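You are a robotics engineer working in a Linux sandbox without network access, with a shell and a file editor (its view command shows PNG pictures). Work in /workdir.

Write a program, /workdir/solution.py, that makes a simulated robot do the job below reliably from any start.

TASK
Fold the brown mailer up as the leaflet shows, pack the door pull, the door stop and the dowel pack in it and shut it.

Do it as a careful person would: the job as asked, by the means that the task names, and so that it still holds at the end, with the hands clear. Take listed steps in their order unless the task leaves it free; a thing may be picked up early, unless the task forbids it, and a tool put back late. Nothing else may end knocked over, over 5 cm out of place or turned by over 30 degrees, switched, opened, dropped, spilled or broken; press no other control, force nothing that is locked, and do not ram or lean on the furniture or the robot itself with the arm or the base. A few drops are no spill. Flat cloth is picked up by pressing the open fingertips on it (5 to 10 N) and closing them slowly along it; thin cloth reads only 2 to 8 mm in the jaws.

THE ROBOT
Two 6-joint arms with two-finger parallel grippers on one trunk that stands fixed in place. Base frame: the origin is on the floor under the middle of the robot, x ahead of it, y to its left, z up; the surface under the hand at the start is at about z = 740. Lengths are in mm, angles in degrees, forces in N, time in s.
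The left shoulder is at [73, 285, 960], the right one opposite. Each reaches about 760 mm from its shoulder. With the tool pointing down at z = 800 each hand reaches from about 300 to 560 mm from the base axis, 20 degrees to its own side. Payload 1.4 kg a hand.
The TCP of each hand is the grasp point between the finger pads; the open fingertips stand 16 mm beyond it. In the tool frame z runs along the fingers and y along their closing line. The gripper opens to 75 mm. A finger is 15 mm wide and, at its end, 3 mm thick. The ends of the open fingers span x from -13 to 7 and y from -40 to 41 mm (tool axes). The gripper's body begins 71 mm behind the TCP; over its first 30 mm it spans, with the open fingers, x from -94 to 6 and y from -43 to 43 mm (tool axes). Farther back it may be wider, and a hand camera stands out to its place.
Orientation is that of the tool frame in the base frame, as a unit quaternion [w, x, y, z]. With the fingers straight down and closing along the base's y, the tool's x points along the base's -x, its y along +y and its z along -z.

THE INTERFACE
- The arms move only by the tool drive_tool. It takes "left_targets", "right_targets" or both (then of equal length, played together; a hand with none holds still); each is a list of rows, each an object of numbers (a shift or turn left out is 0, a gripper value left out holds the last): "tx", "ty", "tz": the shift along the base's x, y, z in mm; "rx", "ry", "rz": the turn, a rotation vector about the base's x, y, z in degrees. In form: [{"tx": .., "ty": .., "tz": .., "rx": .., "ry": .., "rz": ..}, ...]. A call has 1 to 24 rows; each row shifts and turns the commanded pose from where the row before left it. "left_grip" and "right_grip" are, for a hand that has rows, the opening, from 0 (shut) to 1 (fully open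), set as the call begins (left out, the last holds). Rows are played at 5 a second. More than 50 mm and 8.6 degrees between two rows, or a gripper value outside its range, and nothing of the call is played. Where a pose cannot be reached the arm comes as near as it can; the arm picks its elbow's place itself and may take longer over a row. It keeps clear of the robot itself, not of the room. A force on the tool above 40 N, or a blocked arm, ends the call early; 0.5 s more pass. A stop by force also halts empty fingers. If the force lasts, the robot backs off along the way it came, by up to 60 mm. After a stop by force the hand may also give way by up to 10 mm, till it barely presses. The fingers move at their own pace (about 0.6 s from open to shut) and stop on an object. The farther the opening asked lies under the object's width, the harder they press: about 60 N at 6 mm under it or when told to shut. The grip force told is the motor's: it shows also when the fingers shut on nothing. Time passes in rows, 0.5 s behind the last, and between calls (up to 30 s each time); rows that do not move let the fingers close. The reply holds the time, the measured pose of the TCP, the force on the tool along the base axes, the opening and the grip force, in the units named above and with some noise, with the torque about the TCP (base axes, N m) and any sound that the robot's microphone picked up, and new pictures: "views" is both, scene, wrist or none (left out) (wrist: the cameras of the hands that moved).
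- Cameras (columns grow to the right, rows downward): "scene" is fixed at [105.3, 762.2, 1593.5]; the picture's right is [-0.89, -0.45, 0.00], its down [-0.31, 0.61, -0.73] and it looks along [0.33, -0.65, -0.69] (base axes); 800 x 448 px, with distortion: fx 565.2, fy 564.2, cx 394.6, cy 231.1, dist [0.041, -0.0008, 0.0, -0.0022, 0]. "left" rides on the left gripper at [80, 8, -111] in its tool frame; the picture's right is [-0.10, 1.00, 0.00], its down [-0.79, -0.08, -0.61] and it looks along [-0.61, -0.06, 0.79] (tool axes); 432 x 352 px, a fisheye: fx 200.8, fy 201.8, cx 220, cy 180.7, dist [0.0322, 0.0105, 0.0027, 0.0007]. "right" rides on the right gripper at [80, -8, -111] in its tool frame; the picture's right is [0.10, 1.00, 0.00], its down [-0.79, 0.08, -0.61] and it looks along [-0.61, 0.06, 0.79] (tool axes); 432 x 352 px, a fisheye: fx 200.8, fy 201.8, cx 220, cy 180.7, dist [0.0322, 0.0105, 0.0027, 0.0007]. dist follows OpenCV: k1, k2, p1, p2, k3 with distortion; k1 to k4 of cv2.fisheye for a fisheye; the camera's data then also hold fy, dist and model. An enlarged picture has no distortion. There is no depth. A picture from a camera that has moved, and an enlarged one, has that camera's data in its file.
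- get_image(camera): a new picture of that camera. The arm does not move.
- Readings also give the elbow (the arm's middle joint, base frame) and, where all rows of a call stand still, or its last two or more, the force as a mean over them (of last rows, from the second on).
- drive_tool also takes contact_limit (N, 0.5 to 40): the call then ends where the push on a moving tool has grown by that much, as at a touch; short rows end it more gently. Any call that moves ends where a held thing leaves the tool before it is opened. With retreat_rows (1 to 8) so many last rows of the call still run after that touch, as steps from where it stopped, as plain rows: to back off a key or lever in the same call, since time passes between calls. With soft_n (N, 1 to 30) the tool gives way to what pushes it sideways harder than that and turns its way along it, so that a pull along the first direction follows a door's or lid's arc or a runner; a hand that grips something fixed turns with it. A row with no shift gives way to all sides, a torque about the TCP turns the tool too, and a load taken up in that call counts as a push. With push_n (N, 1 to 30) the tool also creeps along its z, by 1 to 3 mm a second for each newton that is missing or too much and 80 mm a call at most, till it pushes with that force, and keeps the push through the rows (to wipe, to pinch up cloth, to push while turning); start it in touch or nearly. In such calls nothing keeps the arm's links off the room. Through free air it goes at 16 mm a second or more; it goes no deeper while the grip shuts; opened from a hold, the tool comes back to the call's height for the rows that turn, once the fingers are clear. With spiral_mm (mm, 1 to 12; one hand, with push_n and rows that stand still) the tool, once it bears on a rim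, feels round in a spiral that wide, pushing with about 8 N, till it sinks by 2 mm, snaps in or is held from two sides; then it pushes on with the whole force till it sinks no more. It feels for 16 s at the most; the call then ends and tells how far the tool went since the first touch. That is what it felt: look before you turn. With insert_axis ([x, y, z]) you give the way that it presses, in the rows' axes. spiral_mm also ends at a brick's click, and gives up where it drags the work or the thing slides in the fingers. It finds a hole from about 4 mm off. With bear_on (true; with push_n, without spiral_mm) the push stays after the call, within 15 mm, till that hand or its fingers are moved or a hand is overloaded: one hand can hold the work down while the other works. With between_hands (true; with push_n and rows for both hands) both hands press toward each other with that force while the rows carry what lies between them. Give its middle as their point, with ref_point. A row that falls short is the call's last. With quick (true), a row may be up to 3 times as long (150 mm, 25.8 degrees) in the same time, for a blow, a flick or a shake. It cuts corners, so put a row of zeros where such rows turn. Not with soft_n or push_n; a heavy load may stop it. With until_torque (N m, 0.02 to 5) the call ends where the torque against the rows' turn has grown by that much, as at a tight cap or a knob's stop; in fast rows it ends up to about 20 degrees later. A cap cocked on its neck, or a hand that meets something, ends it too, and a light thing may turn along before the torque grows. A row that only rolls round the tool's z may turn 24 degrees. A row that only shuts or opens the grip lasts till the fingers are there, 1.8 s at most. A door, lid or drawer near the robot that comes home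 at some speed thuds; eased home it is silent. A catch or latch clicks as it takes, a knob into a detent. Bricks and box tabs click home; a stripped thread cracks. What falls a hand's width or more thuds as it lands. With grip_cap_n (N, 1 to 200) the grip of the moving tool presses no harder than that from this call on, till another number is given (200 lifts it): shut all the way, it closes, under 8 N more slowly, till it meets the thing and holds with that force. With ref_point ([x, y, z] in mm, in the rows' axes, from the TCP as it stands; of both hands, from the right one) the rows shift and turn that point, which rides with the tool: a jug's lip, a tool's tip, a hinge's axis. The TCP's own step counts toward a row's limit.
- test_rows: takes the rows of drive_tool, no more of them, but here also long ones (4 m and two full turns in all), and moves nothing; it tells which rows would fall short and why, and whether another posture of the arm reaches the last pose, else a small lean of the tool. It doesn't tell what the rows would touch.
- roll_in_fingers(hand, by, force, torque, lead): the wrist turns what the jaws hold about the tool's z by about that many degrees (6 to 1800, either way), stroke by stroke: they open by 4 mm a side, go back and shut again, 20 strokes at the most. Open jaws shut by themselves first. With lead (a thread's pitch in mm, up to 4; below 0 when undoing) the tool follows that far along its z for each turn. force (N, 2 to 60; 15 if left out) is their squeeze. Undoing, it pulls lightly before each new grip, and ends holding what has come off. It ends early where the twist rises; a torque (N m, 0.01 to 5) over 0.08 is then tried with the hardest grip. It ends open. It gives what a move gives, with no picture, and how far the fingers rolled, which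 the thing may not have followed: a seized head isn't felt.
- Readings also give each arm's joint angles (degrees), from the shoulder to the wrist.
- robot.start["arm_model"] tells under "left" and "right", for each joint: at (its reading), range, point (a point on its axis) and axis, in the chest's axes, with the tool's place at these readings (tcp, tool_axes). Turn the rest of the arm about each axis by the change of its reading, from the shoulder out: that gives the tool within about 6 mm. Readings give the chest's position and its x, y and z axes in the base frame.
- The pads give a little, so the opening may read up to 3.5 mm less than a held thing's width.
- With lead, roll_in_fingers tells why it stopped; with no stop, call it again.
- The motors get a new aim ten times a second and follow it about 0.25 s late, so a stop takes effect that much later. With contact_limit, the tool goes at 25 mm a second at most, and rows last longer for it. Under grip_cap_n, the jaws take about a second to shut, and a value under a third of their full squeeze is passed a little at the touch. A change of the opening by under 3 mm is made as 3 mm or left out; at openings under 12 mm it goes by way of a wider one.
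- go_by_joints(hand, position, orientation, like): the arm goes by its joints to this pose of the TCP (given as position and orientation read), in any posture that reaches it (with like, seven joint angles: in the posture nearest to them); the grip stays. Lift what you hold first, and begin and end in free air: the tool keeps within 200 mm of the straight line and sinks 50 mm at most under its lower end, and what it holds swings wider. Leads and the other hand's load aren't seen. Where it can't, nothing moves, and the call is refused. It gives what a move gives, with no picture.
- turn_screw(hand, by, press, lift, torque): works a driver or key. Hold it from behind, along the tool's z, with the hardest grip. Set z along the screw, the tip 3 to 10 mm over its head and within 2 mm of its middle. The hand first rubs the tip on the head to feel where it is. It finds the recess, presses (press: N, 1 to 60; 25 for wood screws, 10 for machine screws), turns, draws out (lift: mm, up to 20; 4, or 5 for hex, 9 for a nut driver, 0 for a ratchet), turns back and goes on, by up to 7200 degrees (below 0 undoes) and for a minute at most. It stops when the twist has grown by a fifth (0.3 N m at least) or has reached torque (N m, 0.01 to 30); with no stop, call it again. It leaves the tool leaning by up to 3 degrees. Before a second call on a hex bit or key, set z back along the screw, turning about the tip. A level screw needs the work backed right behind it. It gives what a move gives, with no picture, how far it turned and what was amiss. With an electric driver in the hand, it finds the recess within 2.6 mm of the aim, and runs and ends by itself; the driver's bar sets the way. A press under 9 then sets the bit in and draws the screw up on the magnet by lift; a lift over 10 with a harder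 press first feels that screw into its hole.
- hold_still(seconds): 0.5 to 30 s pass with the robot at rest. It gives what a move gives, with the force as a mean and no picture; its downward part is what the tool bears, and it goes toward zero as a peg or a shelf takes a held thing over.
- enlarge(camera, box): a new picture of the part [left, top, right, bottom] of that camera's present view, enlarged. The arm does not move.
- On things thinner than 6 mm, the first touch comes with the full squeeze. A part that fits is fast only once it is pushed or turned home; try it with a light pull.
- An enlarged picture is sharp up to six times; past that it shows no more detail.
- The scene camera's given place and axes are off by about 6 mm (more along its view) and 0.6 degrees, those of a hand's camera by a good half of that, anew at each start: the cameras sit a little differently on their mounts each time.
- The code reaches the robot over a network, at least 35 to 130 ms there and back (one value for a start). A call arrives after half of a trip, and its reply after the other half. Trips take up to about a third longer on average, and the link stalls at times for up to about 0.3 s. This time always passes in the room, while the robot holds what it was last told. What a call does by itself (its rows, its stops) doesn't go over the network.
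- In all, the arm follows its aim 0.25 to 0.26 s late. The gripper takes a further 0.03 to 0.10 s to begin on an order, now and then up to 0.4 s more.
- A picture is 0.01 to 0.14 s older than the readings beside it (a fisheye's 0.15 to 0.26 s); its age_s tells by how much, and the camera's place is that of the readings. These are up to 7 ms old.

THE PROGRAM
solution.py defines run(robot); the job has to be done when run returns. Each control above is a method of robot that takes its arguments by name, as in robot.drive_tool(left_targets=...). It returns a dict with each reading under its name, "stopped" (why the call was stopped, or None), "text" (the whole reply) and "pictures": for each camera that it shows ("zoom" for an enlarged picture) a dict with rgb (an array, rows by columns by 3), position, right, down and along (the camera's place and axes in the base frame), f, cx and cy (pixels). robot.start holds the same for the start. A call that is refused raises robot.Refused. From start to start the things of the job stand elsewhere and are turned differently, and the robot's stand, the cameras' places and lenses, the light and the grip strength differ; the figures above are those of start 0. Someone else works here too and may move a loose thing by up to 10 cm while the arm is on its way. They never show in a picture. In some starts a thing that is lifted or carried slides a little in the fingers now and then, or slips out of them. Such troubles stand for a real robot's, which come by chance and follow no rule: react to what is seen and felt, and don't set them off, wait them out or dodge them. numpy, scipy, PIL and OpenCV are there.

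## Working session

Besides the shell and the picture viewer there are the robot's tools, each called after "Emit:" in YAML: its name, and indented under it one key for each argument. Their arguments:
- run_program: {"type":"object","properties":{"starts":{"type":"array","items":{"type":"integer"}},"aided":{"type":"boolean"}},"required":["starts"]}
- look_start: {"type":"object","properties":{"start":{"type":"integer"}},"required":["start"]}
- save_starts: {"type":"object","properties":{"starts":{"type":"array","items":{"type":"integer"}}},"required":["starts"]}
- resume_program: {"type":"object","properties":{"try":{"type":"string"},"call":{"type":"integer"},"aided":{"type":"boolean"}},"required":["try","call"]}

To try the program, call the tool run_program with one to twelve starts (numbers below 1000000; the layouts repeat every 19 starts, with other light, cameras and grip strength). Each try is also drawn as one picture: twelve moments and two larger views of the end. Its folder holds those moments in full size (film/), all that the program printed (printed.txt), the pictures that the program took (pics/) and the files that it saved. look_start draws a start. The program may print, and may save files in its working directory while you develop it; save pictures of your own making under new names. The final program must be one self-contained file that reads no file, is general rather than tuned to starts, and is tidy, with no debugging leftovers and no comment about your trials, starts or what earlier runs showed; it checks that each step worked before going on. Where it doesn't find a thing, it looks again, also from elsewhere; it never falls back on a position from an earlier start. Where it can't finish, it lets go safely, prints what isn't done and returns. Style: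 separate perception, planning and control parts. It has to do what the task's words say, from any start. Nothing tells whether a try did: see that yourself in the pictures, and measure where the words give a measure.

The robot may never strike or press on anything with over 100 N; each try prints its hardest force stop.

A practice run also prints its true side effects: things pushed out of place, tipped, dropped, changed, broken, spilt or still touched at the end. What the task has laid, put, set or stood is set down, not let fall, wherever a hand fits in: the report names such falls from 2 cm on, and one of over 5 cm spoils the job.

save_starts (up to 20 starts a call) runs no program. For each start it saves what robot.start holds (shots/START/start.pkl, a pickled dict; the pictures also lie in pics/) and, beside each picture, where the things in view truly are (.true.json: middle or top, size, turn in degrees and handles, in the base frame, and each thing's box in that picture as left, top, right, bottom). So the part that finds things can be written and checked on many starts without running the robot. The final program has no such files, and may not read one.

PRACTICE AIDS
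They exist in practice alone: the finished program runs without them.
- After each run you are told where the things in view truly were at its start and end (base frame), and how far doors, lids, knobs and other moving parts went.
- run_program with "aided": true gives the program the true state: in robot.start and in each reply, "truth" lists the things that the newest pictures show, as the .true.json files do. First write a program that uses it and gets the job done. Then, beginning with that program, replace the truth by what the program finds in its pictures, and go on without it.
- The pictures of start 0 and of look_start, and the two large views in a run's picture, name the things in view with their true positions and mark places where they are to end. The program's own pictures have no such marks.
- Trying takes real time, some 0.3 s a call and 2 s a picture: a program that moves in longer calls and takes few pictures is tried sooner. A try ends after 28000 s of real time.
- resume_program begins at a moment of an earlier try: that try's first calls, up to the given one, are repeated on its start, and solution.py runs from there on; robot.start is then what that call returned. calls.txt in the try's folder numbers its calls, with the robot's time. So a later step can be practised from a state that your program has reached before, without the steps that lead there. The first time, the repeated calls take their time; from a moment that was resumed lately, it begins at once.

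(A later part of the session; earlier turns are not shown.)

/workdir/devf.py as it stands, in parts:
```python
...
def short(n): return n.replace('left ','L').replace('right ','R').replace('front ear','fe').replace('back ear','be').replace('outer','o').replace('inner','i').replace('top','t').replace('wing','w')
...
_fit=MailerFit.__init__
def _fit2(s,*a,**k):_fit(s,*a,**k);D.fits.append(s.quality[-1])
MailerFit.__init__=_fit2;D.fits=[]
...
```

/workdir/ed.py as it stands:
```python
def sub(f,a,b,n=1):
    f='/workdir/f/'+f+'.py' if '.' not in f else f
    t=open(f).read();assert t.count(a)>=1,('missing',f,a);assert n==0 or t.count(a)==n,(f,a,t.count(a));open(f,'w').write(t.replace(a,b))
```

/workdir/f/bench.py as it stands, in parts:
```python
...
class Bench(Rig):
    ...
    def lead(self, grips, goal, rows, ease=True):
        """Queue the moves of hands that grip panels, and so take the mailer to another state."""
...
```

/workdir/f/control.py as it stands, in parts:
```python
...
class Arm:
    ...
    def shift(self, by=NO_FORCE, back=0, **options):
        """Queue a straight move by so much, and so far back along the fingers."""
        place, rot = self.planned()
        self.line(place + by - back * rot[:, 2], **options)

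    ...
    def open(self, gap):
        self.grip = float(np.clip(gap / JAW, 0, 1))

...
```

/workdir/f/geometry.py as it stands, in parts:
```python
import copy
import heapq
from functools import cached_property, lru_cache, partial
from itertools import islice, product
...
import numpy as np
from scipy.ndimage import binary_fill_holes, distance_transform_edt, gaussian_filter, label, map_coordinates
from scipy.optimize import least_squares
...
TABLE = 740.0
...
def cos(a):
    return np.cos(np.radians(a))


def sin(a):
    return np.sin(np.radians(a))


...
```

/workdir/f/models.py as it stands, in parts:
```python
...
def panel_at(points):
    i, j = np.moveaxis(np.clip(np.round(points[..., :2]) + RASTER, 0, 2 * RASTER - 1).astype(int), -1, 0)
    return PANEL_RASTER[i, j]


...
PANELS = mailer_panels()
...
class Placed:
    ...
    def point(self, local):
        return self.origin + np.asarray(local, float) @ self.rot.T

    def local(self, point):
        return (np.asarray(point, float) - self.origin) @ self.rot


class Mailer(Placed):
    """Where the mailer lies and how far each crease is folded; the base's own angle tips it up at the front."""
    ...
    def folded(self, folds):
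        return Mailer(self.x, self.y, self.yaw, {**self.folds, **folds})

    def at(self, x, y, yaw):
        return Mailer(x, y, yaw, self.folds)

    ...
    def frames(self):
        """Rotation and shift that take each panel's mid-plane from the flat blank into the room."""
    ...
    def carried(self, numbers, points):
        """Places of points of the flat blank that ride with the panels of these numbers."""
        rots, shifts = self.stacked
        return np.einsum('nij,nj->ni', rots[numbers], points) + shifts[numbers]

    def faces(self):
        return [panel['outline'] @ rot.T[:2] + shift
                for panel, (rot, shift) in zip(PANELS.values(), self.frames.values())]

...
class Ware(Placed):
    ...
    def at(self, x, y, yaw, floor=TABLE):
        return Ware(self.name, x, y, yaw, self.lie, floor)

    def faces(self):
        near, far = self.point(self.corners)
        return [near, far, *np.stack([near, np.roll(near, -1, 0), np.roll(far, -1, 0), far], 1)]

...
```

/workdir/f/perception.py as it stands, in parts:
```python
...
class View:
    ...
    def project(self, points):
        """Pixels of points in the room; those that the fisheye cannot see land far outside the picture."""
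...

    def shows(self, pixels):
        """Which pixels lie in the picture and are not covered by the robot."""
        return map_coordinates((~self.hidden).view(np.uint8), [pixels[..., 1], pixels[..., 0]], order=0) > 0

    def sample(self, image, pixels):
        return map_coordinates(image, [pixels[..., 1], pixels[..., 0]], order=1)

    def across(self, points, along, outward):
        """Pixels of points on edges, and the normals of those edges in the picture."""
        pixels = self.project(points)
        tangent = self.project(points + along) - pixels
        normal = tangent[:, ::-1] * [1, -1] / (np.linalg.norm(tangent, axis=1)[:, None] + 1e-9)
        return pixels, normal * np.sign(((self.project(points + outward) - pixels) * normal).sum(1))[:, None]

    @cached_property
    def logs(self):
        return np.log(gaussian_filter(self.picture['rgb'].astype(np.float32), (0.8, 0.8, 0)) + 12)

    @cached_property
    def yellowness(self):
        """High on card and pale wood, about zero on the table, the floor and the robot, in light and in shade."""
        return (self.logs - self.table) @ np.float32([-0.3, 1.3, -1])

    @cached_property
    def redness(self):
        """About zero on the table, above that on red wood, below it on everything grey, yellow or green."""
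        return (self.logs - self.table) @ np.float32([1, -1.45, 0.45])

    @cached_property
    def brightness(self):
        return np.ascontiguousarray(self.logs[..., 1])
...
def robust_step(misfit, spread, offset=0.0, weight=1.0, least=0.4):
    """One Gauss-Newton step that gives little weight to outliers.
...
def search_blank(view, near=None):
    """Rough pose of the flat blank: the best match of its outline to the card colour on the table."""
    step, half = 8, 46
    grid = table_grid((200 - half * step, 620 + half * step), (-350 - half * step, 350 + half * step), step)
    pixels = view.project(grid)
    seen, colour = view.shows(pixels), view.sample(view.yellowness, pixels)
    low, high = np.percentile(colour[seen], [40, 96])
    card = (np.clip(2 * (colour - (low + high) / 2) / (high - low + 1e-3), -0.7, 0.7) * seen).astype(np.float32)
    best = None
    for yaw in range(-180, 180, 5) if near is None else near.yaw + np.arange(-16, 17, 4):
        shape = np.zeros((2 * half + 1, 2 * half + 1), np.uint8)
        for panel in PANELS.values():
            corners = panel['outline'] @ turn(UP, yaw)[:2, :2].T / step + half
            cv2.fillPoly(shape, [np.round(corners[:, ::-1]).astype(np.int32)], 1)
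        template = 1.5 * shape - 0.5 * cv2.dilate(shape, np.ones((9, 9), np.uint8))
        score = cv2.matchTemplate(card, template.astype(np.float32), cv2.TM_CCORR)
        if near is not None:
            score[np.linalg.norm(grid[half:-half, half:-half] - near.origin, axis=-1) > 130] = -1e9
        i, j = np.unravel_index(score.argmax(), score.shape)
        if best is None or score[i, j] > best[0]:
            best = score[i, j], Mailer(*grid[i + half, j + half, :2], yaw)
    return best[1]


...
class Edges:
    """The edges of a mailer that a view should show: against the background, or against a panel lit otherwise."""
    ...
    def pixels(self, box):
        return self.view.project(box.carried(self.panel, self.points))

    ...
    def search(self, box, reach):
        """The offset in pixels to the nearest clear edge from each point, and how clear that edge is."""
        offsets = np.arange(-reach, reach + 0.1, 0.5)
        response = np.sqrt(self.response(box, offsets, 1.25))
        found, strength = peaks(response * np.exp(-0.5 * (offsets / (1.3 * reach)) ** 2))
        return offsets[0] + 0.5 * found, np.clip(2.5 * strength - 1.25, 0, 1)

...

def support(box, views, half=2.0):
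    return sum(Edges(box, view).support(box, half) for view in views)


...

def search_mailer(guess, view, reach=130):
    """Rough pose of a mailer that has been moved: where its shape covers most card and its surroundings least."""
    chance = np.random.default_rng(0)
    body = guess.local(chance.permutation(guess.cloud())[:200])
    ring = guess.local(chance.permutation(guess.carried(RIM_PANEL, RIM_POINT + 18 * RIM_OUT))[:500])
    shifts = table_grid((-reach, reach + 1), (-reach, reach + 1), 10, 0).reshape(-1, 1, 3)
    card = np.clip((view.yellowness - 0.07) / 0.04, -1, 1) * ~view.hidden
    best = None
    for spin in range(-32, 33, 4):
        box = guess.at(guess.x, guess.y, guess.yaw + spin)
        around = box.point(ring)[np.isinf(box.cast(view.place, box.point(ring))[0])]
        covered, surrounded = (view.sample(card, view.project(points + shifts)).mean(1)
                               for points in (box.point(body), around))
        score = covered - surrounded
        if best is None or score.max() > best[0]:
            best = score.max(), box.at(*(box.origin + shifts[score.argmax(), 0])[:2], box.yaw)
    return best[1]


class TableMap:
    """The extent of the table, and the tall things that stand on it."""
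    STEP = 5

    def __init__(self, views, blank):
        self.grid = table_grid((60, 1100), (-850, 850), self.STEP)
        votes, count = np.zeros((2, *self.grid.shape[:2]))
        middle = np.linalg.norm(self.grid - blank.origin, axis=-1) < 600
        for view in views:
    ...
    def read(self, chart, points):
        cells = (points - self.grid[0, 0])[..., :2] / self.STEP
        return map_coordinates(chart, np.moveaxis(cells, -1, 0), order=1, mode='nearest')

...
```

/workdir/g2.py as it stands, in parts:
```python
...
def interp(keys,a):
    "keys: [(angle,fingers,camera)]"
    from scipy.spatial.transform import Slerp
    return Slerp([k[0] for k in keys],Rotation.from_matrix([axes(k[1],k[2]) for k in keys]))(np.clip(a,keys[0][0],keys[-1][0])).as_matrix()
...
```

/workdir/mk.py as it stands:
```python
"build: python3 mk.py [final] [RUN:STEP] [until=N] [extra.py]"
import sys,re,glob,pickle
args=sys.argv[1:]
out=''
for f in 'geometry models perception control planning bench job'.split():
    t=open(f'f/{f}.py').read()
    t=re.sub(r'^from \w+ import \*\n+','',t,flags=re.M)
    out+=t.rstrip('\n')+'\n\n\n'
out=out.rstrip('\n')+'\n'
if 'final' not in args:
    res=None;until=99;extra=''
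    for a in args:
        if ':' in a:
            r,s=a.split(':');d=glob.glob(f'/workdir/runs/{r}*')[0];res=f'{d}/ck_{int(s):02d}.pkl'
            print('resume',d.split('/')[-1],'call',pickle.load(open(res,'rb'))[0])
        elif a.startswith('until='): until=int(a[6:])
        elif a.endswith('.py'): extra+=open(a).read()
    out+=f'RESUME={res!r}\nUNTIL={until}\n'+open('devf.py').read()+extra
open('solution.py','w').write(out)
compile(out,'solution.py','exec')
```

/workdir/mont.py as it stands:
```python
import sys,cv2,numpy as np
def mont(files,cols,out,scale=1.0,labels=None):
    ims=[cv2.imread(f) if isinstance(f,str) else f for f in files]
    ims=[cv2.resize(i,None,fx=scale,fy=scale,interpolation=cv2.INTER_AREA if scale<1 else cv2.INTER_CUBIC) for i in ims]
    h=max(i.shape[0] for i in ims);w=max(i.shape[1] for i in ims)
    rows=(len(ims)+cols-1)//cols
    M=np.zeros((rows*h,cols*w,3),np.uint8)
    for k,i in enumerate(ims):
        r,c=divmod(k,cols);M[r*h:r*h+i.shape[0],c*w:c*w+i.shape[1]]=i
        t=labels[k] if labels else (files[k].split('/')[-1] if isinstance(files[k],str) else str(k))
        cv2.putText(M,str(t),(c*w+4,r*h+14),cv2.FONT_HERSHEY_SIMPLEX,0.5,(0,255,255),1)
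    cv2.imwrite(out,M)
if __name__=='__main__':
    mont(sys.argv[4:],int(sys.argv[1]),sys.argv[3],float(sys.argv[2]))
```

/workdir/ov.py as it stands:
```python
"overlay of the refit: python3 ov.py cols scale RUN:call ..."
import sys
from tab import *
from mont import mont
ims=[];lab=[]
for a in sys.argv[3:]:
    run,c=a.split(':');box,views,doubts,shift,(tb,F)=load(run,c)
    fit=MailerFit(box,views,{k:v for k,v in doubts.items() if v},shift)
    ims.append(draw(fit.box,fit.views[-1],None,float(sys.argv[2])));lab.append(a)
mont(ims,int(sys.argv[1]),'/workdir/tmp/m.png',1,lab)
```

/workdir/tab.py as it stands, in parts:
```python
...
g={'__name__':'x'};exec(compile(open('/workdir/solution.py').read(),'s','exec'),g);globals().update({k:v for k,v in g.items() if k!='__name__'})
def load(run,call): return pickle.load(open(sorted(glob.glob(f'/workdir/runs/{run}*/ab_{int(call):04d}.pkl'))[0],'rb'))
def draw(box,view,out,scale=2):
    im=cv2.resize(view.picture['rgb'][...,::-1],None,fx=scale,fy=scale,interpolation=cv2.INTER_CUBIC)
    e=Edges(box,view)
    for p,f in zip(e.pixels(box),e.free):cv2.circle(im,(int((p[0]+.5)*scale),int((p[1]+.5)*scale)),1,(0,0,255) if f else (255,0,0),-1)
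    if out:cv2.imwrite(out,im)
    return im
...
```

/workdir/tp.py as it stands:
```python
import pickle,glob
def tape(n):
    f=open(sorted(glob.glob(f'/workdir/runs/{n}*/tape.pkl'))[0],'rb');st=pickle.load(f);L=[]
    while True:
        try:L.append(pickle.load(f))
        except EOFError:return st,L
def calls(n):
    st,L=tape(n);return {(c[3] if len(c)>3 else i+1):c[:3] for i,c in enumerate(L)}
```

View /workdir/tmp/m.png

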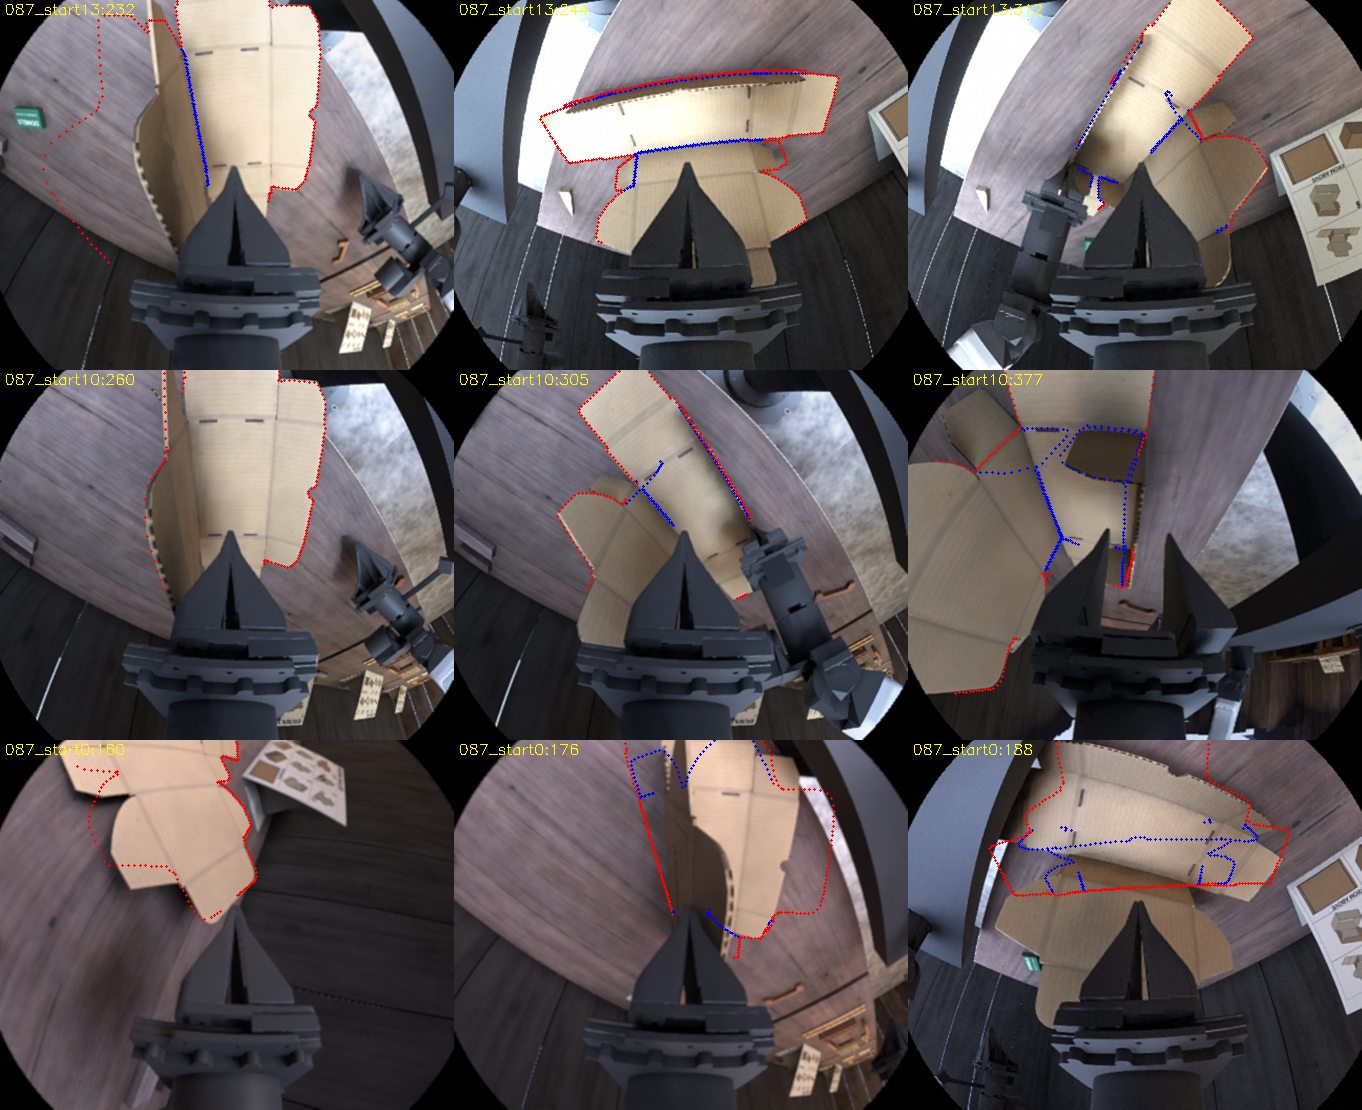

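```bash
cd /workdir && cp -r f f_old1 && python3 - <<'EOF'
from ed import sub
sub('perception','''    def shows(self, pixels):
''','''    def rays(self, pixels):
        """Directions in the room through some pixels."""
        lens, angles = self.picture, np.linspace(0, 1.5, 200)
        x, y = (pixels[:, 0] - lens['cx']) / lens['f'], (pixels[:, 1] - lens['cy']) / lens['fy']
        r = np.hypot(x, y) + 1e-9
        angle = np.interp(r, angles * np.polyval([*lens['dist'][::-1], 1], angles ** 2), angles)
        return np.c_[x / r * np.sin(angle), y / r * np.sin(angle), np.cos(angle)] @ self.rot.T

    def shows(self, pixels):
''')
sub('perception','''    @cached_property
    def brightness(self):
''','''    @cached_property
    def card(self):
        """From -1 where the picture surely shows no card to 1 where it has the colour of card."""
        telling = (self.picture['rgb'][..., 1] < 250) & ~self.hidden
        return np.clip((self.yellowness - 0.085) / 0.04, -1, 1) * telling

    @cached_property
    def brightness(self):
''')
t=open('f/perception.py').read()
a=t.index('def support(box, views');b=t.index('class TableMap')
new='''class Areas:
    """Rays through a view, to tell whether a mailer covers the card in it, each panel with an even brightness."""
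    STEP = 5

    def __init__(self, box, view):
        rows, columns = (index[::self.STEP, ::self.STEP].ravel() for index in np.indices(view.hidden.shape))
        rays, middle = view.rays(np.c_[columns, rows]), box.point((0, 50, 80)) - view.place
        keep = ~view.hidden[rows, columns] & (np.linalg.norm(np.cross(rays, middle), axis=1) < 330)
        self.eye, self.rays, self.known = view.place, rays[keep].astype(np.float32), {}
        self.card, self.light = (image[rows, columns][keep] for image in (view.card, view.brightness))
        self.pixels = np.c_[columns, rows][keep]

    def depth(self, number, rot, shift):
        key = number, rot.tobytes(), shift.tobytes()
        if key not in self.known:
            start, ways = np.float32((self.eye - shift) @ rot), self.rays @ np.float32(rot)
            distance = -start[2] / (ways[:, 2] + 1e-9)
            hit = (panel_at(start + distance[:, None] * ways) == number) & (distance > 0)
            self.known[key] = np.where(hit, distance, np.inf)
        return self.known[key]

    def labels(self, box):
        """The number of the panel that each ray meets first, or one more than the last for none."""
        depths = [self.depth(number, *frame) for number, frame in enumerate(box.frames.values())]
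        return np.argmin([*depths, np.full(len(self.rays), 1e4, np.float32)], 0)

    def support(self, box):
        labels, weight = self.labels(box), np.maximum(self.card, 0)
        counts, sums = np.bincount(labels, weight), np.bincount(labels, weight * self.light)
        uneven = weight @ self.light ** 2 - (sums ** 2 / (counts + 1e-6)).sum()
        return AREA * self.card[labels < len(PANELS)].sum() - EVEN * uneven

    def found(self, box):
        """How well the mailer covers the card on it and right around it."""
        on = self.labels(box) < len(PANELS)
        near = cKDTree(self.pixels[on]).query(self.pixels)[0] < 3.1 * self.STEP
        return (self.card[on] > -0.5).sum() / max(on.sum() + (self.card[near & ~on] > 0.5).sum(), 60)


AREA, EVEN, PRIOR = 0.5, 2.0, 3.0


def varied(box, names, change):
    """The mailer shifted, turned and with folds changed; a name may join several folds with '+'."""
    folds = dict(box.folds)
    for joined, angle in zip(names, change[3:]):
        for name in joined.split('+'):
            folds[name] += angle
    return Mailer(box.x + change[0], box.y + change[1], box.yaw + change[2], folds)


class MailerFit:
    """A mailer fitted to some views; doubts tell how far each fold may be from the guess, shift how far its place."""
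    CAMERA_SPREAD = [0.35, 0.35, 0.5, 0.12, 0.12, 0.06]

    def __init__(self, guess, views, doubts, shift=12):
        self.guess, self.taken = guess, views
        self.names = sorted(doubts, key=lambda name: list(PANELS).index(name.split('+')[-1]))
        self.spread = np.r_[shift / 4, shift / 4, shift / 12, [doubts[name] / 4 for name in self.names],
                            self.CAMERA_SPREAD * len(views)]
        self.change, self.centre, self.lead = np.zeros(len(self.spread)), np.zeros(len(self.spread)), {}
        self.refine(16, 10, 6)
        for _ in range(2):
            box, views = self.state(self.change)
            areas = [Areas(box, view) for view in views]
            jumps = [self.scan(3 + i, doubts[name], views, areas) for i, name in enumerate(self.names)]
            self.refine(8, 5, 3)
            if max(jumps, default=0) < 8:
                break
        self.box, self.views = self.state(self.change)
        edges, areas = Edges(self.box, self.views[-1]), Areas(self.box, self.views[-1])
        self.found = edges.found(self.box), areas.found(self.box)
        self.quality = min(self.found[0], 2.5 * self.found[1] - 1.5)
        self.support = edges.support(self.box) + areas.support(self.box)

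    def state(self, change):
        cameras = change[3 + len(self.names):].reshape(-1, 6)
        return varied(self.guess, self.names, change), [view.moved(c) for view, c in zip(self.taken, cameras)]

    def scan(self, index, doubt, views, areas):
        """Try one fold over its whole range, by areas first and then by edges too; gives how far it moved."""
        name, before = self.names[index - 3], self.change[index]

        @lru_cache(None)
        def rough(angle):
            self.change[index] = angle
            box = varied(self.guess, self.names, self.change)
            sunk = max(0, TABLE - 4 - min(face[:, 2].min() for face in box.faces()))
            return sum(a.support(box) for a in areas) - sunk - PRIOR * np.log(1 + (angle / doubt) ** 2), box

        @lru_cache(None)
        def worth(angle):
            value, box = rough(angle)
            return value + sum(Edges(box, view).support(box, 2.5) for view in views)

        step = 3 if 'back' in name.split('+') or name == 'lid' else 6
        low, high = (-30, 30) if '+' in name else np.array([-66, 140]) - self.guess.folds[name]
        angles = np.arange(low, high, step)
        values = np.array([rough(angle)[0] for angle in angles])
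        tops = np.flatnonzero(values >= maximum_filter1d(values, 5))
        rivals = angles[tops[np.argsort(-values[tops])[:3]]]
        tried = [before, *(a + d * step / 2 for a in rivals if rough(a)[0] > rough(before)[0] - 25 for d in (-1, 0, 1))]
        best = max(tried, key=worth)
        far = [a for a in (*tried, *angles[np.abs(angles - best) > 25][np.argsort(-values[np.abs(angles - best) > 25])[:1]]) if abs(a - best) > 25]
        self.lead[name] = worth(best) - max(map(worth, far), default=0)
        self.change[index] = best
        if abs(best) > doubt / 2:
            self.centre[index] = best
        return abs(best - before)

    def refine(self, *reaches):
        """Draw the mailer's edges onto those in the views, sought so many pixels away."""
        for reach in reaches:
            box, views = self.state(self.change)
            edges = [Edges(box, view) for view in views]
            found = [e.search(box, reach) for e in edges]
            targets = [e.pixels(box) + f[0][:, None] * e.normal for e, f in zip(edges, found)]
            weight = np.concatenate([f[1] * np.where(e.free, 1, 0.35) for e, f in zip(edges, found)])
            if weight.sum() < 12:
                return

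            def misfit(step):
                moved, cameras = self.state(self.change + step)
                return np.concatenate([((view.project(moved.carried(e.panel, e.points)) - target) * e.normal).sum(1)
                                       for view, e, target in zip(cameras, edges, targets)])

            for _ in range(2):
                self.change += robust_step(misfit, self.spread, self.change - self.centre, weight, 0.4 + reach / 4)[0]


'''+t[t.index('def search_mailer'):b]
t=t[:a]+new+t[b:]
t=t.replace("    card = np.clip((view.yellowness - 0.07) / 0.04, -1, 1) * ~view.hidden\n    best = None\n    for spin","    best = None\n    for spin").replace("view.sample(card, view.project(points + shifts))","view.sample(view.card, view.project(points + shifts))")
open('f/perception.py','w').write(t)
sub('geometry','from scipy.ndimage import binary_fill_holes, distance_transform_edt, gaussian_filter, label, map_coordinates','from scipy.ndimage import (binary_fill_holes, distance_transform_edt, gaussian_filter, label, map_coordinates,\n                           maximum_filter1d)')
sub('geometry','import heapq\n','')
sub('devf.py','D.fits.append(s.quality[-1])','D.fits.append(s.quality)')
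EOF
cat > tev.py <<'EOF'
"evaluate MailerFit on ab files: python3 tev.py pattern [all] [K=V]"
import sys,os
os.environ['OMP_NUM_THREADS']=os.environ['OPENBLAS_NUM_THREADS']='1'
from tab import *
from multiprocessing import Pool
for a in sys.argv[2:]:
    if '=' in a:k,v=a.split('=');g[k]=float(v)
def one(f):
    box,views,doubts,shift,(tb,F)=pickle.load(open(f,'rb'))
    doubts={k:v for k,v in doubts.items() if v}
    t=time.process_time();fit=MailerFit(box,views,doubts,shift);t=time.process_time()-t;e=fit.box
    err={k:e.folds[k]-F[k] for k in F if k in PANELS and (k in doubts or abs(F[k])>4)}
    d=np.linalg.norm(tb.local(e.origin)[:2]) if tb else 0
    bad={k for k,v in err.items() if abs(v)>(4 if k in('back','lid') else 8)}
    txt=f'{f.split("/")[-2][:3]}_{f.split("/")[-2][9:]}:{int(f[-8:-4])} n{len(views)} q{fit.found[0]:.2f},{fit.found[1]:.2f} d{d:.0f} '+' '.join(f'{short(k)}={e.folds[k]:.0f}({F[k]:.0f})g{box.folds[k]:.0f}/{fit.lead.get(k,-1):.0f}' for k in err if k in bad or 'all' in sys.argv)
    return txt,bool(bad) or d>6,t,fit.quality,err
if __name__=='__main__':
    fs=sorted(sum((glob.glob(f'/workdir/runs/{p}*/ab_*.pkl') for p in sys.argv[1].split(',')),[]))
    with Pool(2) as p:R=p.map(one,fs,4)
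    for txt,bad,t,q,err in R:
        if (bad or q<0.75 or 'all' in sys.argv) and 'quiet' not in sys.argv:print(('BAD ' if bad else 'ok  ')+txt)
    E=np.abs([v for r in R for v in r[4].values()])
    print(len(R),'files; bad',sum(r[1] for r in R),'folds',len(E),'>8:',(E>8).sum(),'>20:',(E>20).sum(),'cpu mean/max',np.mean([r[2] for r in R]).round(2),np.max([r[2] for r in R]).round(2))
EOF
python3 mk.py && time python3 tev.py 086,087
```

```text
BAD 086_13:103 n1 q0.99,0.99 d4 Rfe=9(0)g0/31
BAD 086_13:178 n1 q0.68,0.93 d4 back=9(24)g8/-1
BAD 086_13:180 n2 q0.41,0.89 d3 back=8(24)g9/-1 front=24(32)g27/130
BAD 087_0:160 n1 q0.64,0.89 d13 front=30(21)g30/9 Rw=-70(0)g0/3
BAD 087_0:176 n1 q0.28,0.79 d24 lid=-3(2)g1/86 Rw=27(1)g0/34 back=124(99)g128/343 Rfe=12(0)g-1/11
BAD 087_0:179 n2 q0.86,0.94 d1 Rw=56(1)g0/31 lid=-39(3)g5/193 tuck=-34(-1)g1/86
BAD 087_0:188 n1 q0.17,0.71 d38 lid=9(-17)g9/-1 front=85(49)g82/8 back=171(97)g171/-1 Rbe=-8(-45)g-8/-1 Lbe=1(-45)g1/-1
BAD 087_0:190 n1 q0.15,0.69 d34 lid=9(-17)g9/-1 back=171(97)g171/-1 front=100(49)g82/5 Rbe=-8(-45)g-8/-1 Lbe=1(-45)g1/-1
BAD 087_0:192 n1 q0.13,0.61 d37 front=68(49)g82/11 lid=9(-17)g9/-1 back=171(97)g171/-1 Rbe=-8(-45)g-8/-1
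BAD 087_0:202 n1 q0.17,0.68 d30 lid=9(-17)g9/-1 back=171(114)g171/-1 Rbe=-8(-45)g-8/-1 front=126(49)g82/26 Lbe=1(-45)g1/-1
BAD 087_0:204 n1 q0.17,0.70 d28 lid=9(-17)g9/-1 back=171(114)g171/-1 Rbe=-8(-45)g-8/-1 front=140(49)g82/41 Lbe=1(-45)g1/-1 Rfe=-34(0)g-6/16
BAD 087_0:207 n2 q0.01,0.82 d18 lid=9(-14)g9/-1 Rbe=-8(-45)g-8/-1 front=6(49)g8/32 back=171(149)g171/-1 Rfe=11(0)g-4/76 Lfe=34(0)g8/13
BAD 087_0:218 n1 q0.48,0.84 d19 lid=9(-17)g9/-1 back=171(119)g171/-1 Rbe=-8(-45)g-8/-1 front=10(49)g13/10 Lbe=1(-45)g1/-1
BAD 087_0:220 n1 q0.66,0.83 d8 lid=9(-16)g9/-1 back=171(120)g171/-1 Rbe=-8(-45)g-8/-1 Lbe=1(-45)g1/-1
BAD 087_0:223 n2 q0.62,0.92 d2 lid=9(-17)g9/-1 Rbe=-8(-45)g-8/-1 back=171(144)g171/-1
BAD 087_0:232 n1 q0.31,0.66 d32 lid=9(-21)g9/-1 front=133(58)g82/32 back=171(96)g171/-1 Rbe=-8(-45)g-8/-1
BAD 087_0:234 n1 q0.35,0.66 d29 lid=9(-21)g9/-1 front=143(58)g82/10 back=171(96)g171/-1 Rbe=-8(-45)g-8/-1
BAD 087_0:236 n1 q0.22,0.53 d29 front=23(58)g82/36 lid=9(-21)g9/-1 back=171(96)g171/-1 Rbe=-8(-45)g-8/-1 Lfe=12(0)g8/19
BAD 087_0:246 n1 q0.24,0.79 d24 lid=9(-20)g9/-1 back=171(118)g171/-1 Rbe=-8(-45)g-8/-1 front=38(58)g82/4 Lbe=1(-45)g1/-1
BAD 087_0:248 n1 q0.29,0.78 d22 lid=9(-20)g9/-1 Rbe=-8(-45)g-8/-1 back=171(118)g171/-1 Rfe=14(0)g-2/14 Lbe=1(-45)g1/-1
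BAD 087_0:251 n2 q0.56,0.87 d26 Rbe=-8(-45)g-8/-1 lid=9(-21)g9/-1 Rfe=32(0)g-2/52 back=171(140)g171/-1
BAD 087_10:169 n1 q0.10,0.75 d58 
BAD 087_10:263 n2 q0.97,0.99 d2 Rfe=8(0)g-0/52
BAD 087_10:287 n2 q0.68,0.98 d2 Lw=-30(-0)g-1/15
BAD 087_10:296 n1 q0.98,0.99 d3 front=101(86)g86/28 Lbe=-13(-36)g-13/9
BAD 087_10:305 n1 q0.98,0.99 d4 front=101(86)g87/31 Lbe=-13(-36)g-13/9
BAD 087_10:310 n1 q0.96,0.99 d1 Lbe=136(-36)g-13/9
BAD 087_10:318 n1 q0.98,0.99 d1 Lbe=127(-36)g-13/7
BAD 087_10:335 n1 q0.97,0.97 d1 Rfe=141(88)g88/6 front=103(86)g86/135 Rbe=85(-36)g85/5
BAD 087_10:343 n1 q0.98,1.00 d3 Rfe=129(88)g88/0 front=94(85)g89/61 Rbe=85(-36)g85/13
BAD 087_10:356 n1 q0.96,0.98 d2 Rbe=85(-36)g85/8
BAD 087_10:361 n1 q0.97,0.99 d2 Rbe=141(-36)g85/6
BAD 087_10:377 n2 q0.87,0.99 d0 tuck=9(0)g3/13
BAD 087_10:386 n1 q0.94,0.98 d3 Rbe=137(-36)g87/7
BAD 087_10:411 n1 q0.80,0.93 d3 lid=-14(0)g2/18 Lfe=90(70)g90/-1 back=90(84)g90/-1 Lbe=90(-36)g90/-1
BAD 087_10:413 n2 q0.30,0.89 d2 Lfe=90(70)g90/-1 lid=-8(0)g1/118 back=90(84)g90/-1 Lbe=90(-36)g90/-1
BAD 087_10:424 n1 q0.75,0.92 d3 lid=-13(0)g1/13 Lfe=90(70)g90/-1 back=90(84)g90/-1 Lbe=90(-36)g90/-1
BAD 087_10:426 n2 q0.35,0.89 d1 Lfe=90(70)g90/-1 Lw=-10(-0)g-6/27 lid=-9(0)g-12/128 Lbe=90(-36)g90/-1 back=90(84)g90/-1 tuck=10(0)g2/29
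BAD 087_10:436 n1 q0.77,0.92 d3 lid=-12(0)g-12/17 Lfe=90(70)g90/-1 back=90(84)g90/-1 Lbe=90(-36)g90/-1
BAD 087_10:438 n2 q0.34,0.89 d2 Lfe=90(70)g90/-1 Lw=-11(-0)g-6/27 lid=-8(0)g-12/113 Lbe=90(-36)g90/-1 back=90(84)g90/-1 Rfe=80(88)g81/27
BAD 087_10:448 n1 q0.75,0.92 d3 lid=-12(0)g-12/25 Lfe=90(70)g90/-1 back=90(84)g90/-1 Rfe=79(88)g81/8 Lbe=90(-36)g90/-1
BAD 087_10:450 n2 q0.32,0.89 d2 Lfe=90(70)g90/-1 Lw=-12(-0)g-6/27 lid=-8(0)g-12/129 Lbe=90(-36)g90/-1 back=90(84)g90/-1 Rfe=79(88)g79/22 Rw=-8(0)g-7/5
BAD 087_13:235 n2 q0.73,0.97 d4 back=96(81)g82/428 tuck=-0(24)g-2/120
BAD 087_13:244 n1 q0.81,0.98 d3 tuck=-2(24)g-2/8 Lbe=-15(-34)g-8/-26
BAD 087_13:266 n1 q0.98,0.99 d2 front=97(86)g86/23 Lbe=-16(-34)g-16/8
BAD 087_13:275 n1 q1.00,0.98 d1 Lbe=-16(-34)g-16/8
BAD 087_13:288 n1 q0.96,0.99 d2 Lbe=135(-34)g-16/8
BAD 087_13:304 n1 q0.98,0.99 d2 front=98(87)g86/63
BAD 087_13:312 n1 q0.96,0.99 d2 Rfe=135(86)g86/7 front=95(87)g85/54 tuck=33(24)g28/10
BAD 087_13:344 n1 q0.95,0.99 d3 tuck=-37(24)g28/3
BAD 087_13:377 n1 q0.98,0.99 d1 Rfe=129(86)g87/0
BAD 087_13:391 n1 q0.96,0.99 d2 tuck=-45(24)g26/3
BAD 087_2:122 n1 q0.17,0.60 d119 
BAD 087_2:124 n1 q0.14,0.59 d119 
BAD 087_2:126 n1 q0.16,0.56 d119 
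BAD 087_2:136 n1 q0.18,0.60 d119 
BAD 087_2:138 n1 q0.14,0.59 d119 
BAD 087_2:140 n1 q0.16,0.55 d119 
BAD 087_2:150 n1 q0.17,0.60 d119 
BAD 087_2:152 n1 q0.14,0.59 d119 
BAD 087_2:154 n1 q0.16,0.56 d119 
127 files; bad 61 folds 689 >8: 146 >20: 106 cpu mean/max 0.8 2.49
real	0m52.312s
user	1m42.337s
sys	0m0.364s
```

```bash
cd /workdir && python3 ov.py 3 1.05 087_start10:296 087_start10:335 087_start13:235 087_start0:179 087_start13:244 087_start13:266 087_start10:310 087_start10:287 087_start13:344
```

```text
(no output)
```

View /workdir/tmp/m.png

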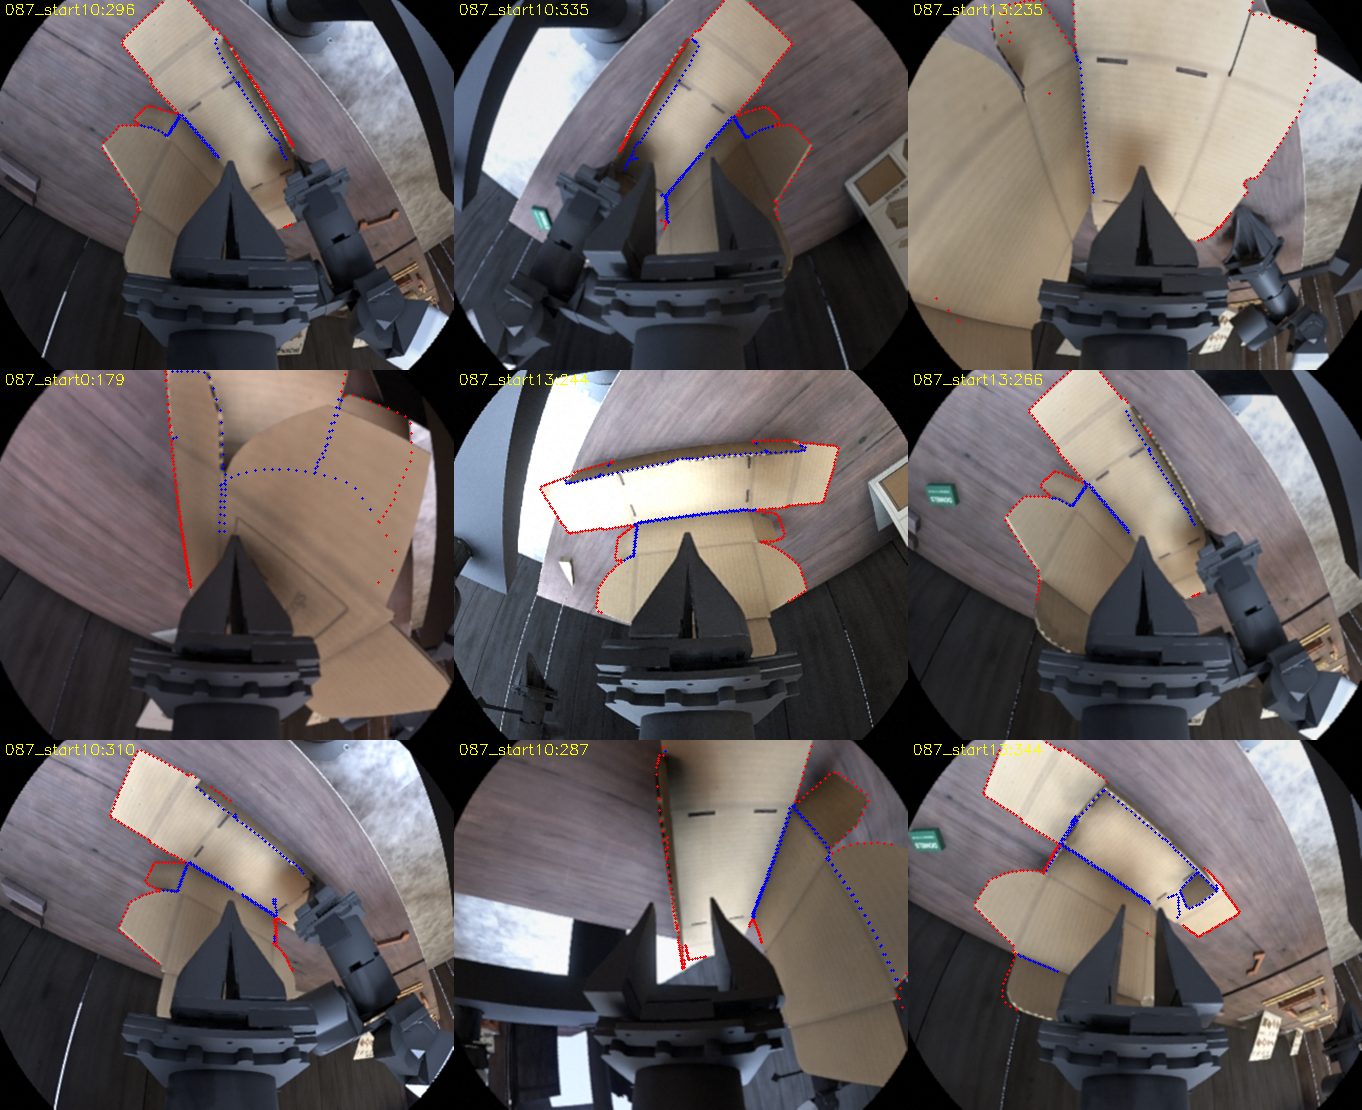

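```bash
cd /workdir && python3 - <<'EOF'
from ed import sub
sub('perception','''    def support(self, box):
        labels, weight = self.labels(box), np.maximum(self.card, 0)
        counts, sums = np.bincount(labels, weight), np.bincount(labels, weight * self.light)
        uneven = weight @ self.light ** 2 - (sums ** 2 / (counts + 1e-6)).sum()
        return AREA * self.card[labels < len(PANELS)].sum() - EVEN * uneven
''','''    def support(self, box):
        """How much card the mailer covers, and how evenly bright that makes its panels."""
        labels, weight = self.labels(box), np.maximum(self.card, 0)
        counts, sums = np.bincount(labels, weight), np.bincount(labels, weight * self.light)
        uneven = weight @ self.light ** 2 - (sums ** 2 / (counts + 1e-6)).sum()
        return np.array([AREA * self.card[labels < len(PANELS)].sum(), -uneven])
''')
sub('perception','AREA, EVEN, PRIOR = 0.5, 2.0, 3.0','AREA, EVEN, PRIOR, FINAL = 0.5, 2.0, 5.0, 0.0')
sub('perception','areas.support(self.box)\n','areas.support(self.box)[0]\n')
sub('perception','''            return sum(a.support(box) for a in areas) - sunk - PRIOR * np.log(1 + (angle / doubt) ** 2), box
''','''            cover, even = sum(a.support(box) for a in areas)
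            value = cover - sunk - PRIOR * np.log(1 + (angle / doubt) ** 2)
            return value + EVEN * even, value + FINAL * even, box
''')
sub('perception','value, box = rough(angle)','_, value, box = rough(angle)')
EOF
cat > dset.py <<'EOF'
"dataset of single views with carried truth: python3 dset.py runs"
from tab import *
from tp import calls
out=[]
for d in sorted(sum((glob.glob(f'/workdir/runs/{p}*') for p in sys.argv[1].split(',')),[])):
    fs=sorted(glob.glob(d+'/ab_*.pkl'));items=[pickle.load(open(f,'rb')) for f in fs];known={}
    for i,(f,(box,views,doubts,shift,(tb,F))) in enumerate(zip(fs,items)):
        known.update(F)
        if not tb:continue
        folds={k:known.get(k,box.folds[k]) for k in PANELS};folds['base']=box.folds['base']
        out.append((d.split('/')[-1]+':'+str(int(f[-8:-4])),Mailer(tb.x,tb.y,tb.yaw,folds),views[-1],F,doubts,shift))
pickle.dump(out,open(sys.argv[2] if len(sys.argv)>2 else 'tmp/dset.pkl','wb'));print(len(out))
EOF
cat > tev.py <<'EOF'
"evaluate MailerFit on the dataset: python3 tev.py set.pkl [all|quiet] [K=V]"
import sys,os,zlib
os.environ['OMP_NUM_THREADS']=os.environ['OPENBLAS_NUM_THREADS']='1'
from tab import *
from multiprocessing import Pool
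for a in sys.argv[2:]:
    if '=' in a:k,v=a.split('=');g[k]=float(v)
def setup(item):
    tag,tb,view,F,doubts,shift=item;r=np.random.default_rng(zlib.crc32(tag.encode())+int(g.get('SEED',0)))
    loose=[n for n,f in zip(PANELS,tb.faces()) if f[:,2].max()>TABLE+20 and n!='base']
    dd={**dict.fromkeys(loose,7),**{k:min(v,35) for k,v in doubts.items() if v}}
    folds={k:tb.folds[k]+r.normal()*dd[k]/3 for k in dd if k in PANELS};gross=None
    cand=[k for k in loose if k in F and ('ear' in k or k in('front','back'))]
    if cand and r.random()<.5:
        gross=r.choice(cand);dd[gross]=25;t=tb.folds[gross]
        folds[gross]=(85 if t<50 else 0) if 'ear' in gross else t+r.choice([-20,20])
    n=r.normal(size=3)
    return tb.folded(folds).at(tb.x+4*n[0],tb.y+4*n[1],tb.yaw+1.2*n[2]),dd,gross
def one(item):
    tag,tb,view,F,_,_=item;box,doubts,gross=setup(item)
    t=time.process_time();fit=MailerFit(box,[view],doubts,15);t=time.process_time()-t;e=fit.box
    err={k:e.folds[k]-F[k] for k in F if k in doubts}
    d=np.linalg.norm(tb.local(e.origin)[:2])
    bad={k for k,v in err.items() if abs(v)>(4 if k in('back','lid') else 9)}
    txt=f'{tag} q{fit.found[0]:.2f},{fit.found[1]:.2f} d{d:.0f} '+' '.join('*'*int(k==gross)+f'{short(k)}={e.folds[k]:.0f}({F[k]:.0f})g{box.folds[k]:.0f}/{fit.lead.get(k,-1):.0f}' for k in err if k in bad or 'all' in sys.argv)
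    return txt,bool(bad) or d>6,t,fit.quality,[(k,v,k==gross,fit.lead.get(k,0),box.folds[k]-F[k]) for k,v in err.items()]
if __name__=='__main__':
    S=pickle.load(open(sys.argv[1],'rb'))
    with Pool(2) as p:R=p.map(one,S,4)
    for txt,bad,t,q,err in R:
        if (bad or q<0.75 or 'all' in sys.argv) and 'quiet' not in sys.argv:print(('BAD ' if bad else 'ok  ')+txt)
    E=[v for r in R for v in r[4]];e=np.abs([v[1] for v in E]);G=np.array([v[2] for v in E]);L=np.array([v[3] for v in E])
    print(len(R),'files; bad',sum(r[1] for r in R),'| plain',(~G).sum(),'>9:',(e[~G]>9).sum(),'>20:',(e[~G]>20).sum(),'| gross',G.sum(),'>9:',(e[G]>9).sum(),'>20:',(e[G]>20).sum(),'| cpu',np.mean([r[2] for r in R]).round(2),np.max([r[2] for r in R]).round(2))
EOF
python3 mk.py && python3 dset.py 086,087 && python3 tev.py tmp/dset.pkl
```

```text
127
BAD 086_start13:103 q1.00,0.99 d4 *Rfe=9(0)g85/20
BAD 086_start13:128 q0.98,0.99 d4 *Rfe=11(-0)g85/6
BAD 086_start13:168 q0.96,0.99 d4 back=29(24)g25/237
BAD 086_start13:178 q0.96,0.99 d4 back=29(24)g28/231
BAD 087_start0:176 q0.98,0.99 d1 tuck=-9(0)g-15/16 back=103(99)g95/221 Rbe=11(-1)g11/10
BAD 087_start0:179 q0.92,0.98 d2 Rw=-12(1)g-6/10 Lfe=30(0)g30/4
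ok  087_start0:192 q0.85,0.90 d1 
BAD 087_start0:204 q0.97,0.97 d2 *Rfe=34(0)g85/27
BAD 087_start0:207 q0.85,0.96 d2 lid=-9(-14)g-15/119 *Lfe=85(0)g85/4
ok  087_start0:236 q0.79,0.86 d2 
BAD 087_start0:246 q0.88,0.95 d2 *Rfe=24(0)g85/22
BAD 087_start10:241 q0.99,0.99 d1 back=25(21)g19/178
BAD 087_start10:260 q0.92,0.98 d1 *Rbe=85(-36)g85/8
BAD 087_start10:273 q0.87,0.99 d4 front=70(82)g68/48 *Rfe=85(-1)g85/2
BAD 087_start10:287 q0.73,0.99 d3 Rfe=-14(-1)g-16/6
BAD 087_start10:296 q0.98,0.98 d3 *front=98(86)g66/22
BAD 087_start10:305 q0.97,0.99 d4 front=98(86)g87/20
BAD 087_start10:335 q0.97,0.98 d2 *front=101(86)g106/92
BAD 087_start10:343 q0.98,1.00 d3 *Lfe=89(-1)g85/7
BAD 087_start10:348 q0.96,0.98 d3 lid=-5(0)g-4/8
BAD 087_start10:361 q0.98,0.99 d3 *Rfe=0(88)g0/4
BAD 087_start10:375 q0.96,0.99 d1 lid=-5(0)g-12/18
BAD 087_start10:377 q0.88,0.99 d6 tuck=58(0)g7/8
BAD 087_start10:424 q0.95,0.98 d1 Rw=-12(0)g-15/6
BAD 087_start10:426 q0.96,0.99 d2 Rw=14(0)g14/7
BAD 087_start10:436 q0.92,0.98 d1 lid=6(0)g23/55 *Lfe=-5(70)g0/5 back=79(84)g82/131 Rw=11(0)g11/2
BAD 087_start10:438 q0.97,0.99 d3 lid=7(0)g3/92 Rfe=67(88)g65/0 Rw=17(0)g17/3
BAD 087_start10:448 q0.93,0.99 d1 tuck=-11(0)g-11/12 *Lfe=0(70)g0/3 Rw=-13(0)g-13/6
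BAD 087_start10:450 q0.96,0.98 d1 Rfe=78(88)g77/4
BAD 087_start13:266 q0.98,0.99 d2 *Lbe=85(-34)g85/5
BAD 087_start13:280 q0.98,0.99 d3 lid=-7(0)g-3/25
BAD 087_start13:304 q0.97,0.99 d1 front=98(87)g87/133 *Rbe=-0(92)g0/3
BAD 087_start13:312 q0.95,0.99 d2 *Lfe=86(-1)g85/6
BAD 087_start13:354 q0.99,0.99 d1 *front=103(88)g108/69
BAD 087_start13:368 q0.96,1.00 d3 lid=-4(0)g-1/26
BAD 087_start13:370 q0.98,0.99 d3 Lfe=98(86)g99/4
127 files; bad 34 | plain 704 >9: 18 >20: 3 | gross 42 >9: 17 >20: 12 | cpu 0.59 1.79
```

```bash
cd /workdir && cat > tz.py <<'EOF'
"zoom: python3 tz.py set.pkl scale tag[:x0,y0,x1,y1] ...  (fit | truth)"
from tev import *
from mont import mont
S={i[0]:i for i in pickle.load(open(sys.argv[1],'rb'))};ims=[];lab=[];sc=float(sys.argv[2])
for a in sys.argv[3:]:
    if '=' in a:continue
    p=a.split(':');item=S[':'.join(p[:2])];box,doubts,_=setup(item);fit=MailerFit(box,[item[2]],doubts,15)
    x0,y0,x1,y1=(np.array(p[2].split(','),int)*sc).astype(int) if len(p)>2 else (0,0,9999,9999)
    for b in (fit.box,fit.box.folded(item[1].folds)):
        ims.append(draw(b,fit.views[0],None,sc)[y0:y1,x0:x1]);lab.append(a.split('start')[1][:8]+f' {Edges(b,fit.views[0]).support(b,2.5):.0f} {Areas(b,fit.views[0]).support(b).round()}')
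mont(ims,4,'/workdir/tmp/m.png',1,lab)
EOF
python3 tz.py tmp/dset.pkl 2.6 087_start13:304:150,20,280,190 087_start10:296:180,20,310,190 087_start10:273:20,40,150,210 087_start13:354:150,20,280,190
```

```text
(no output)
```

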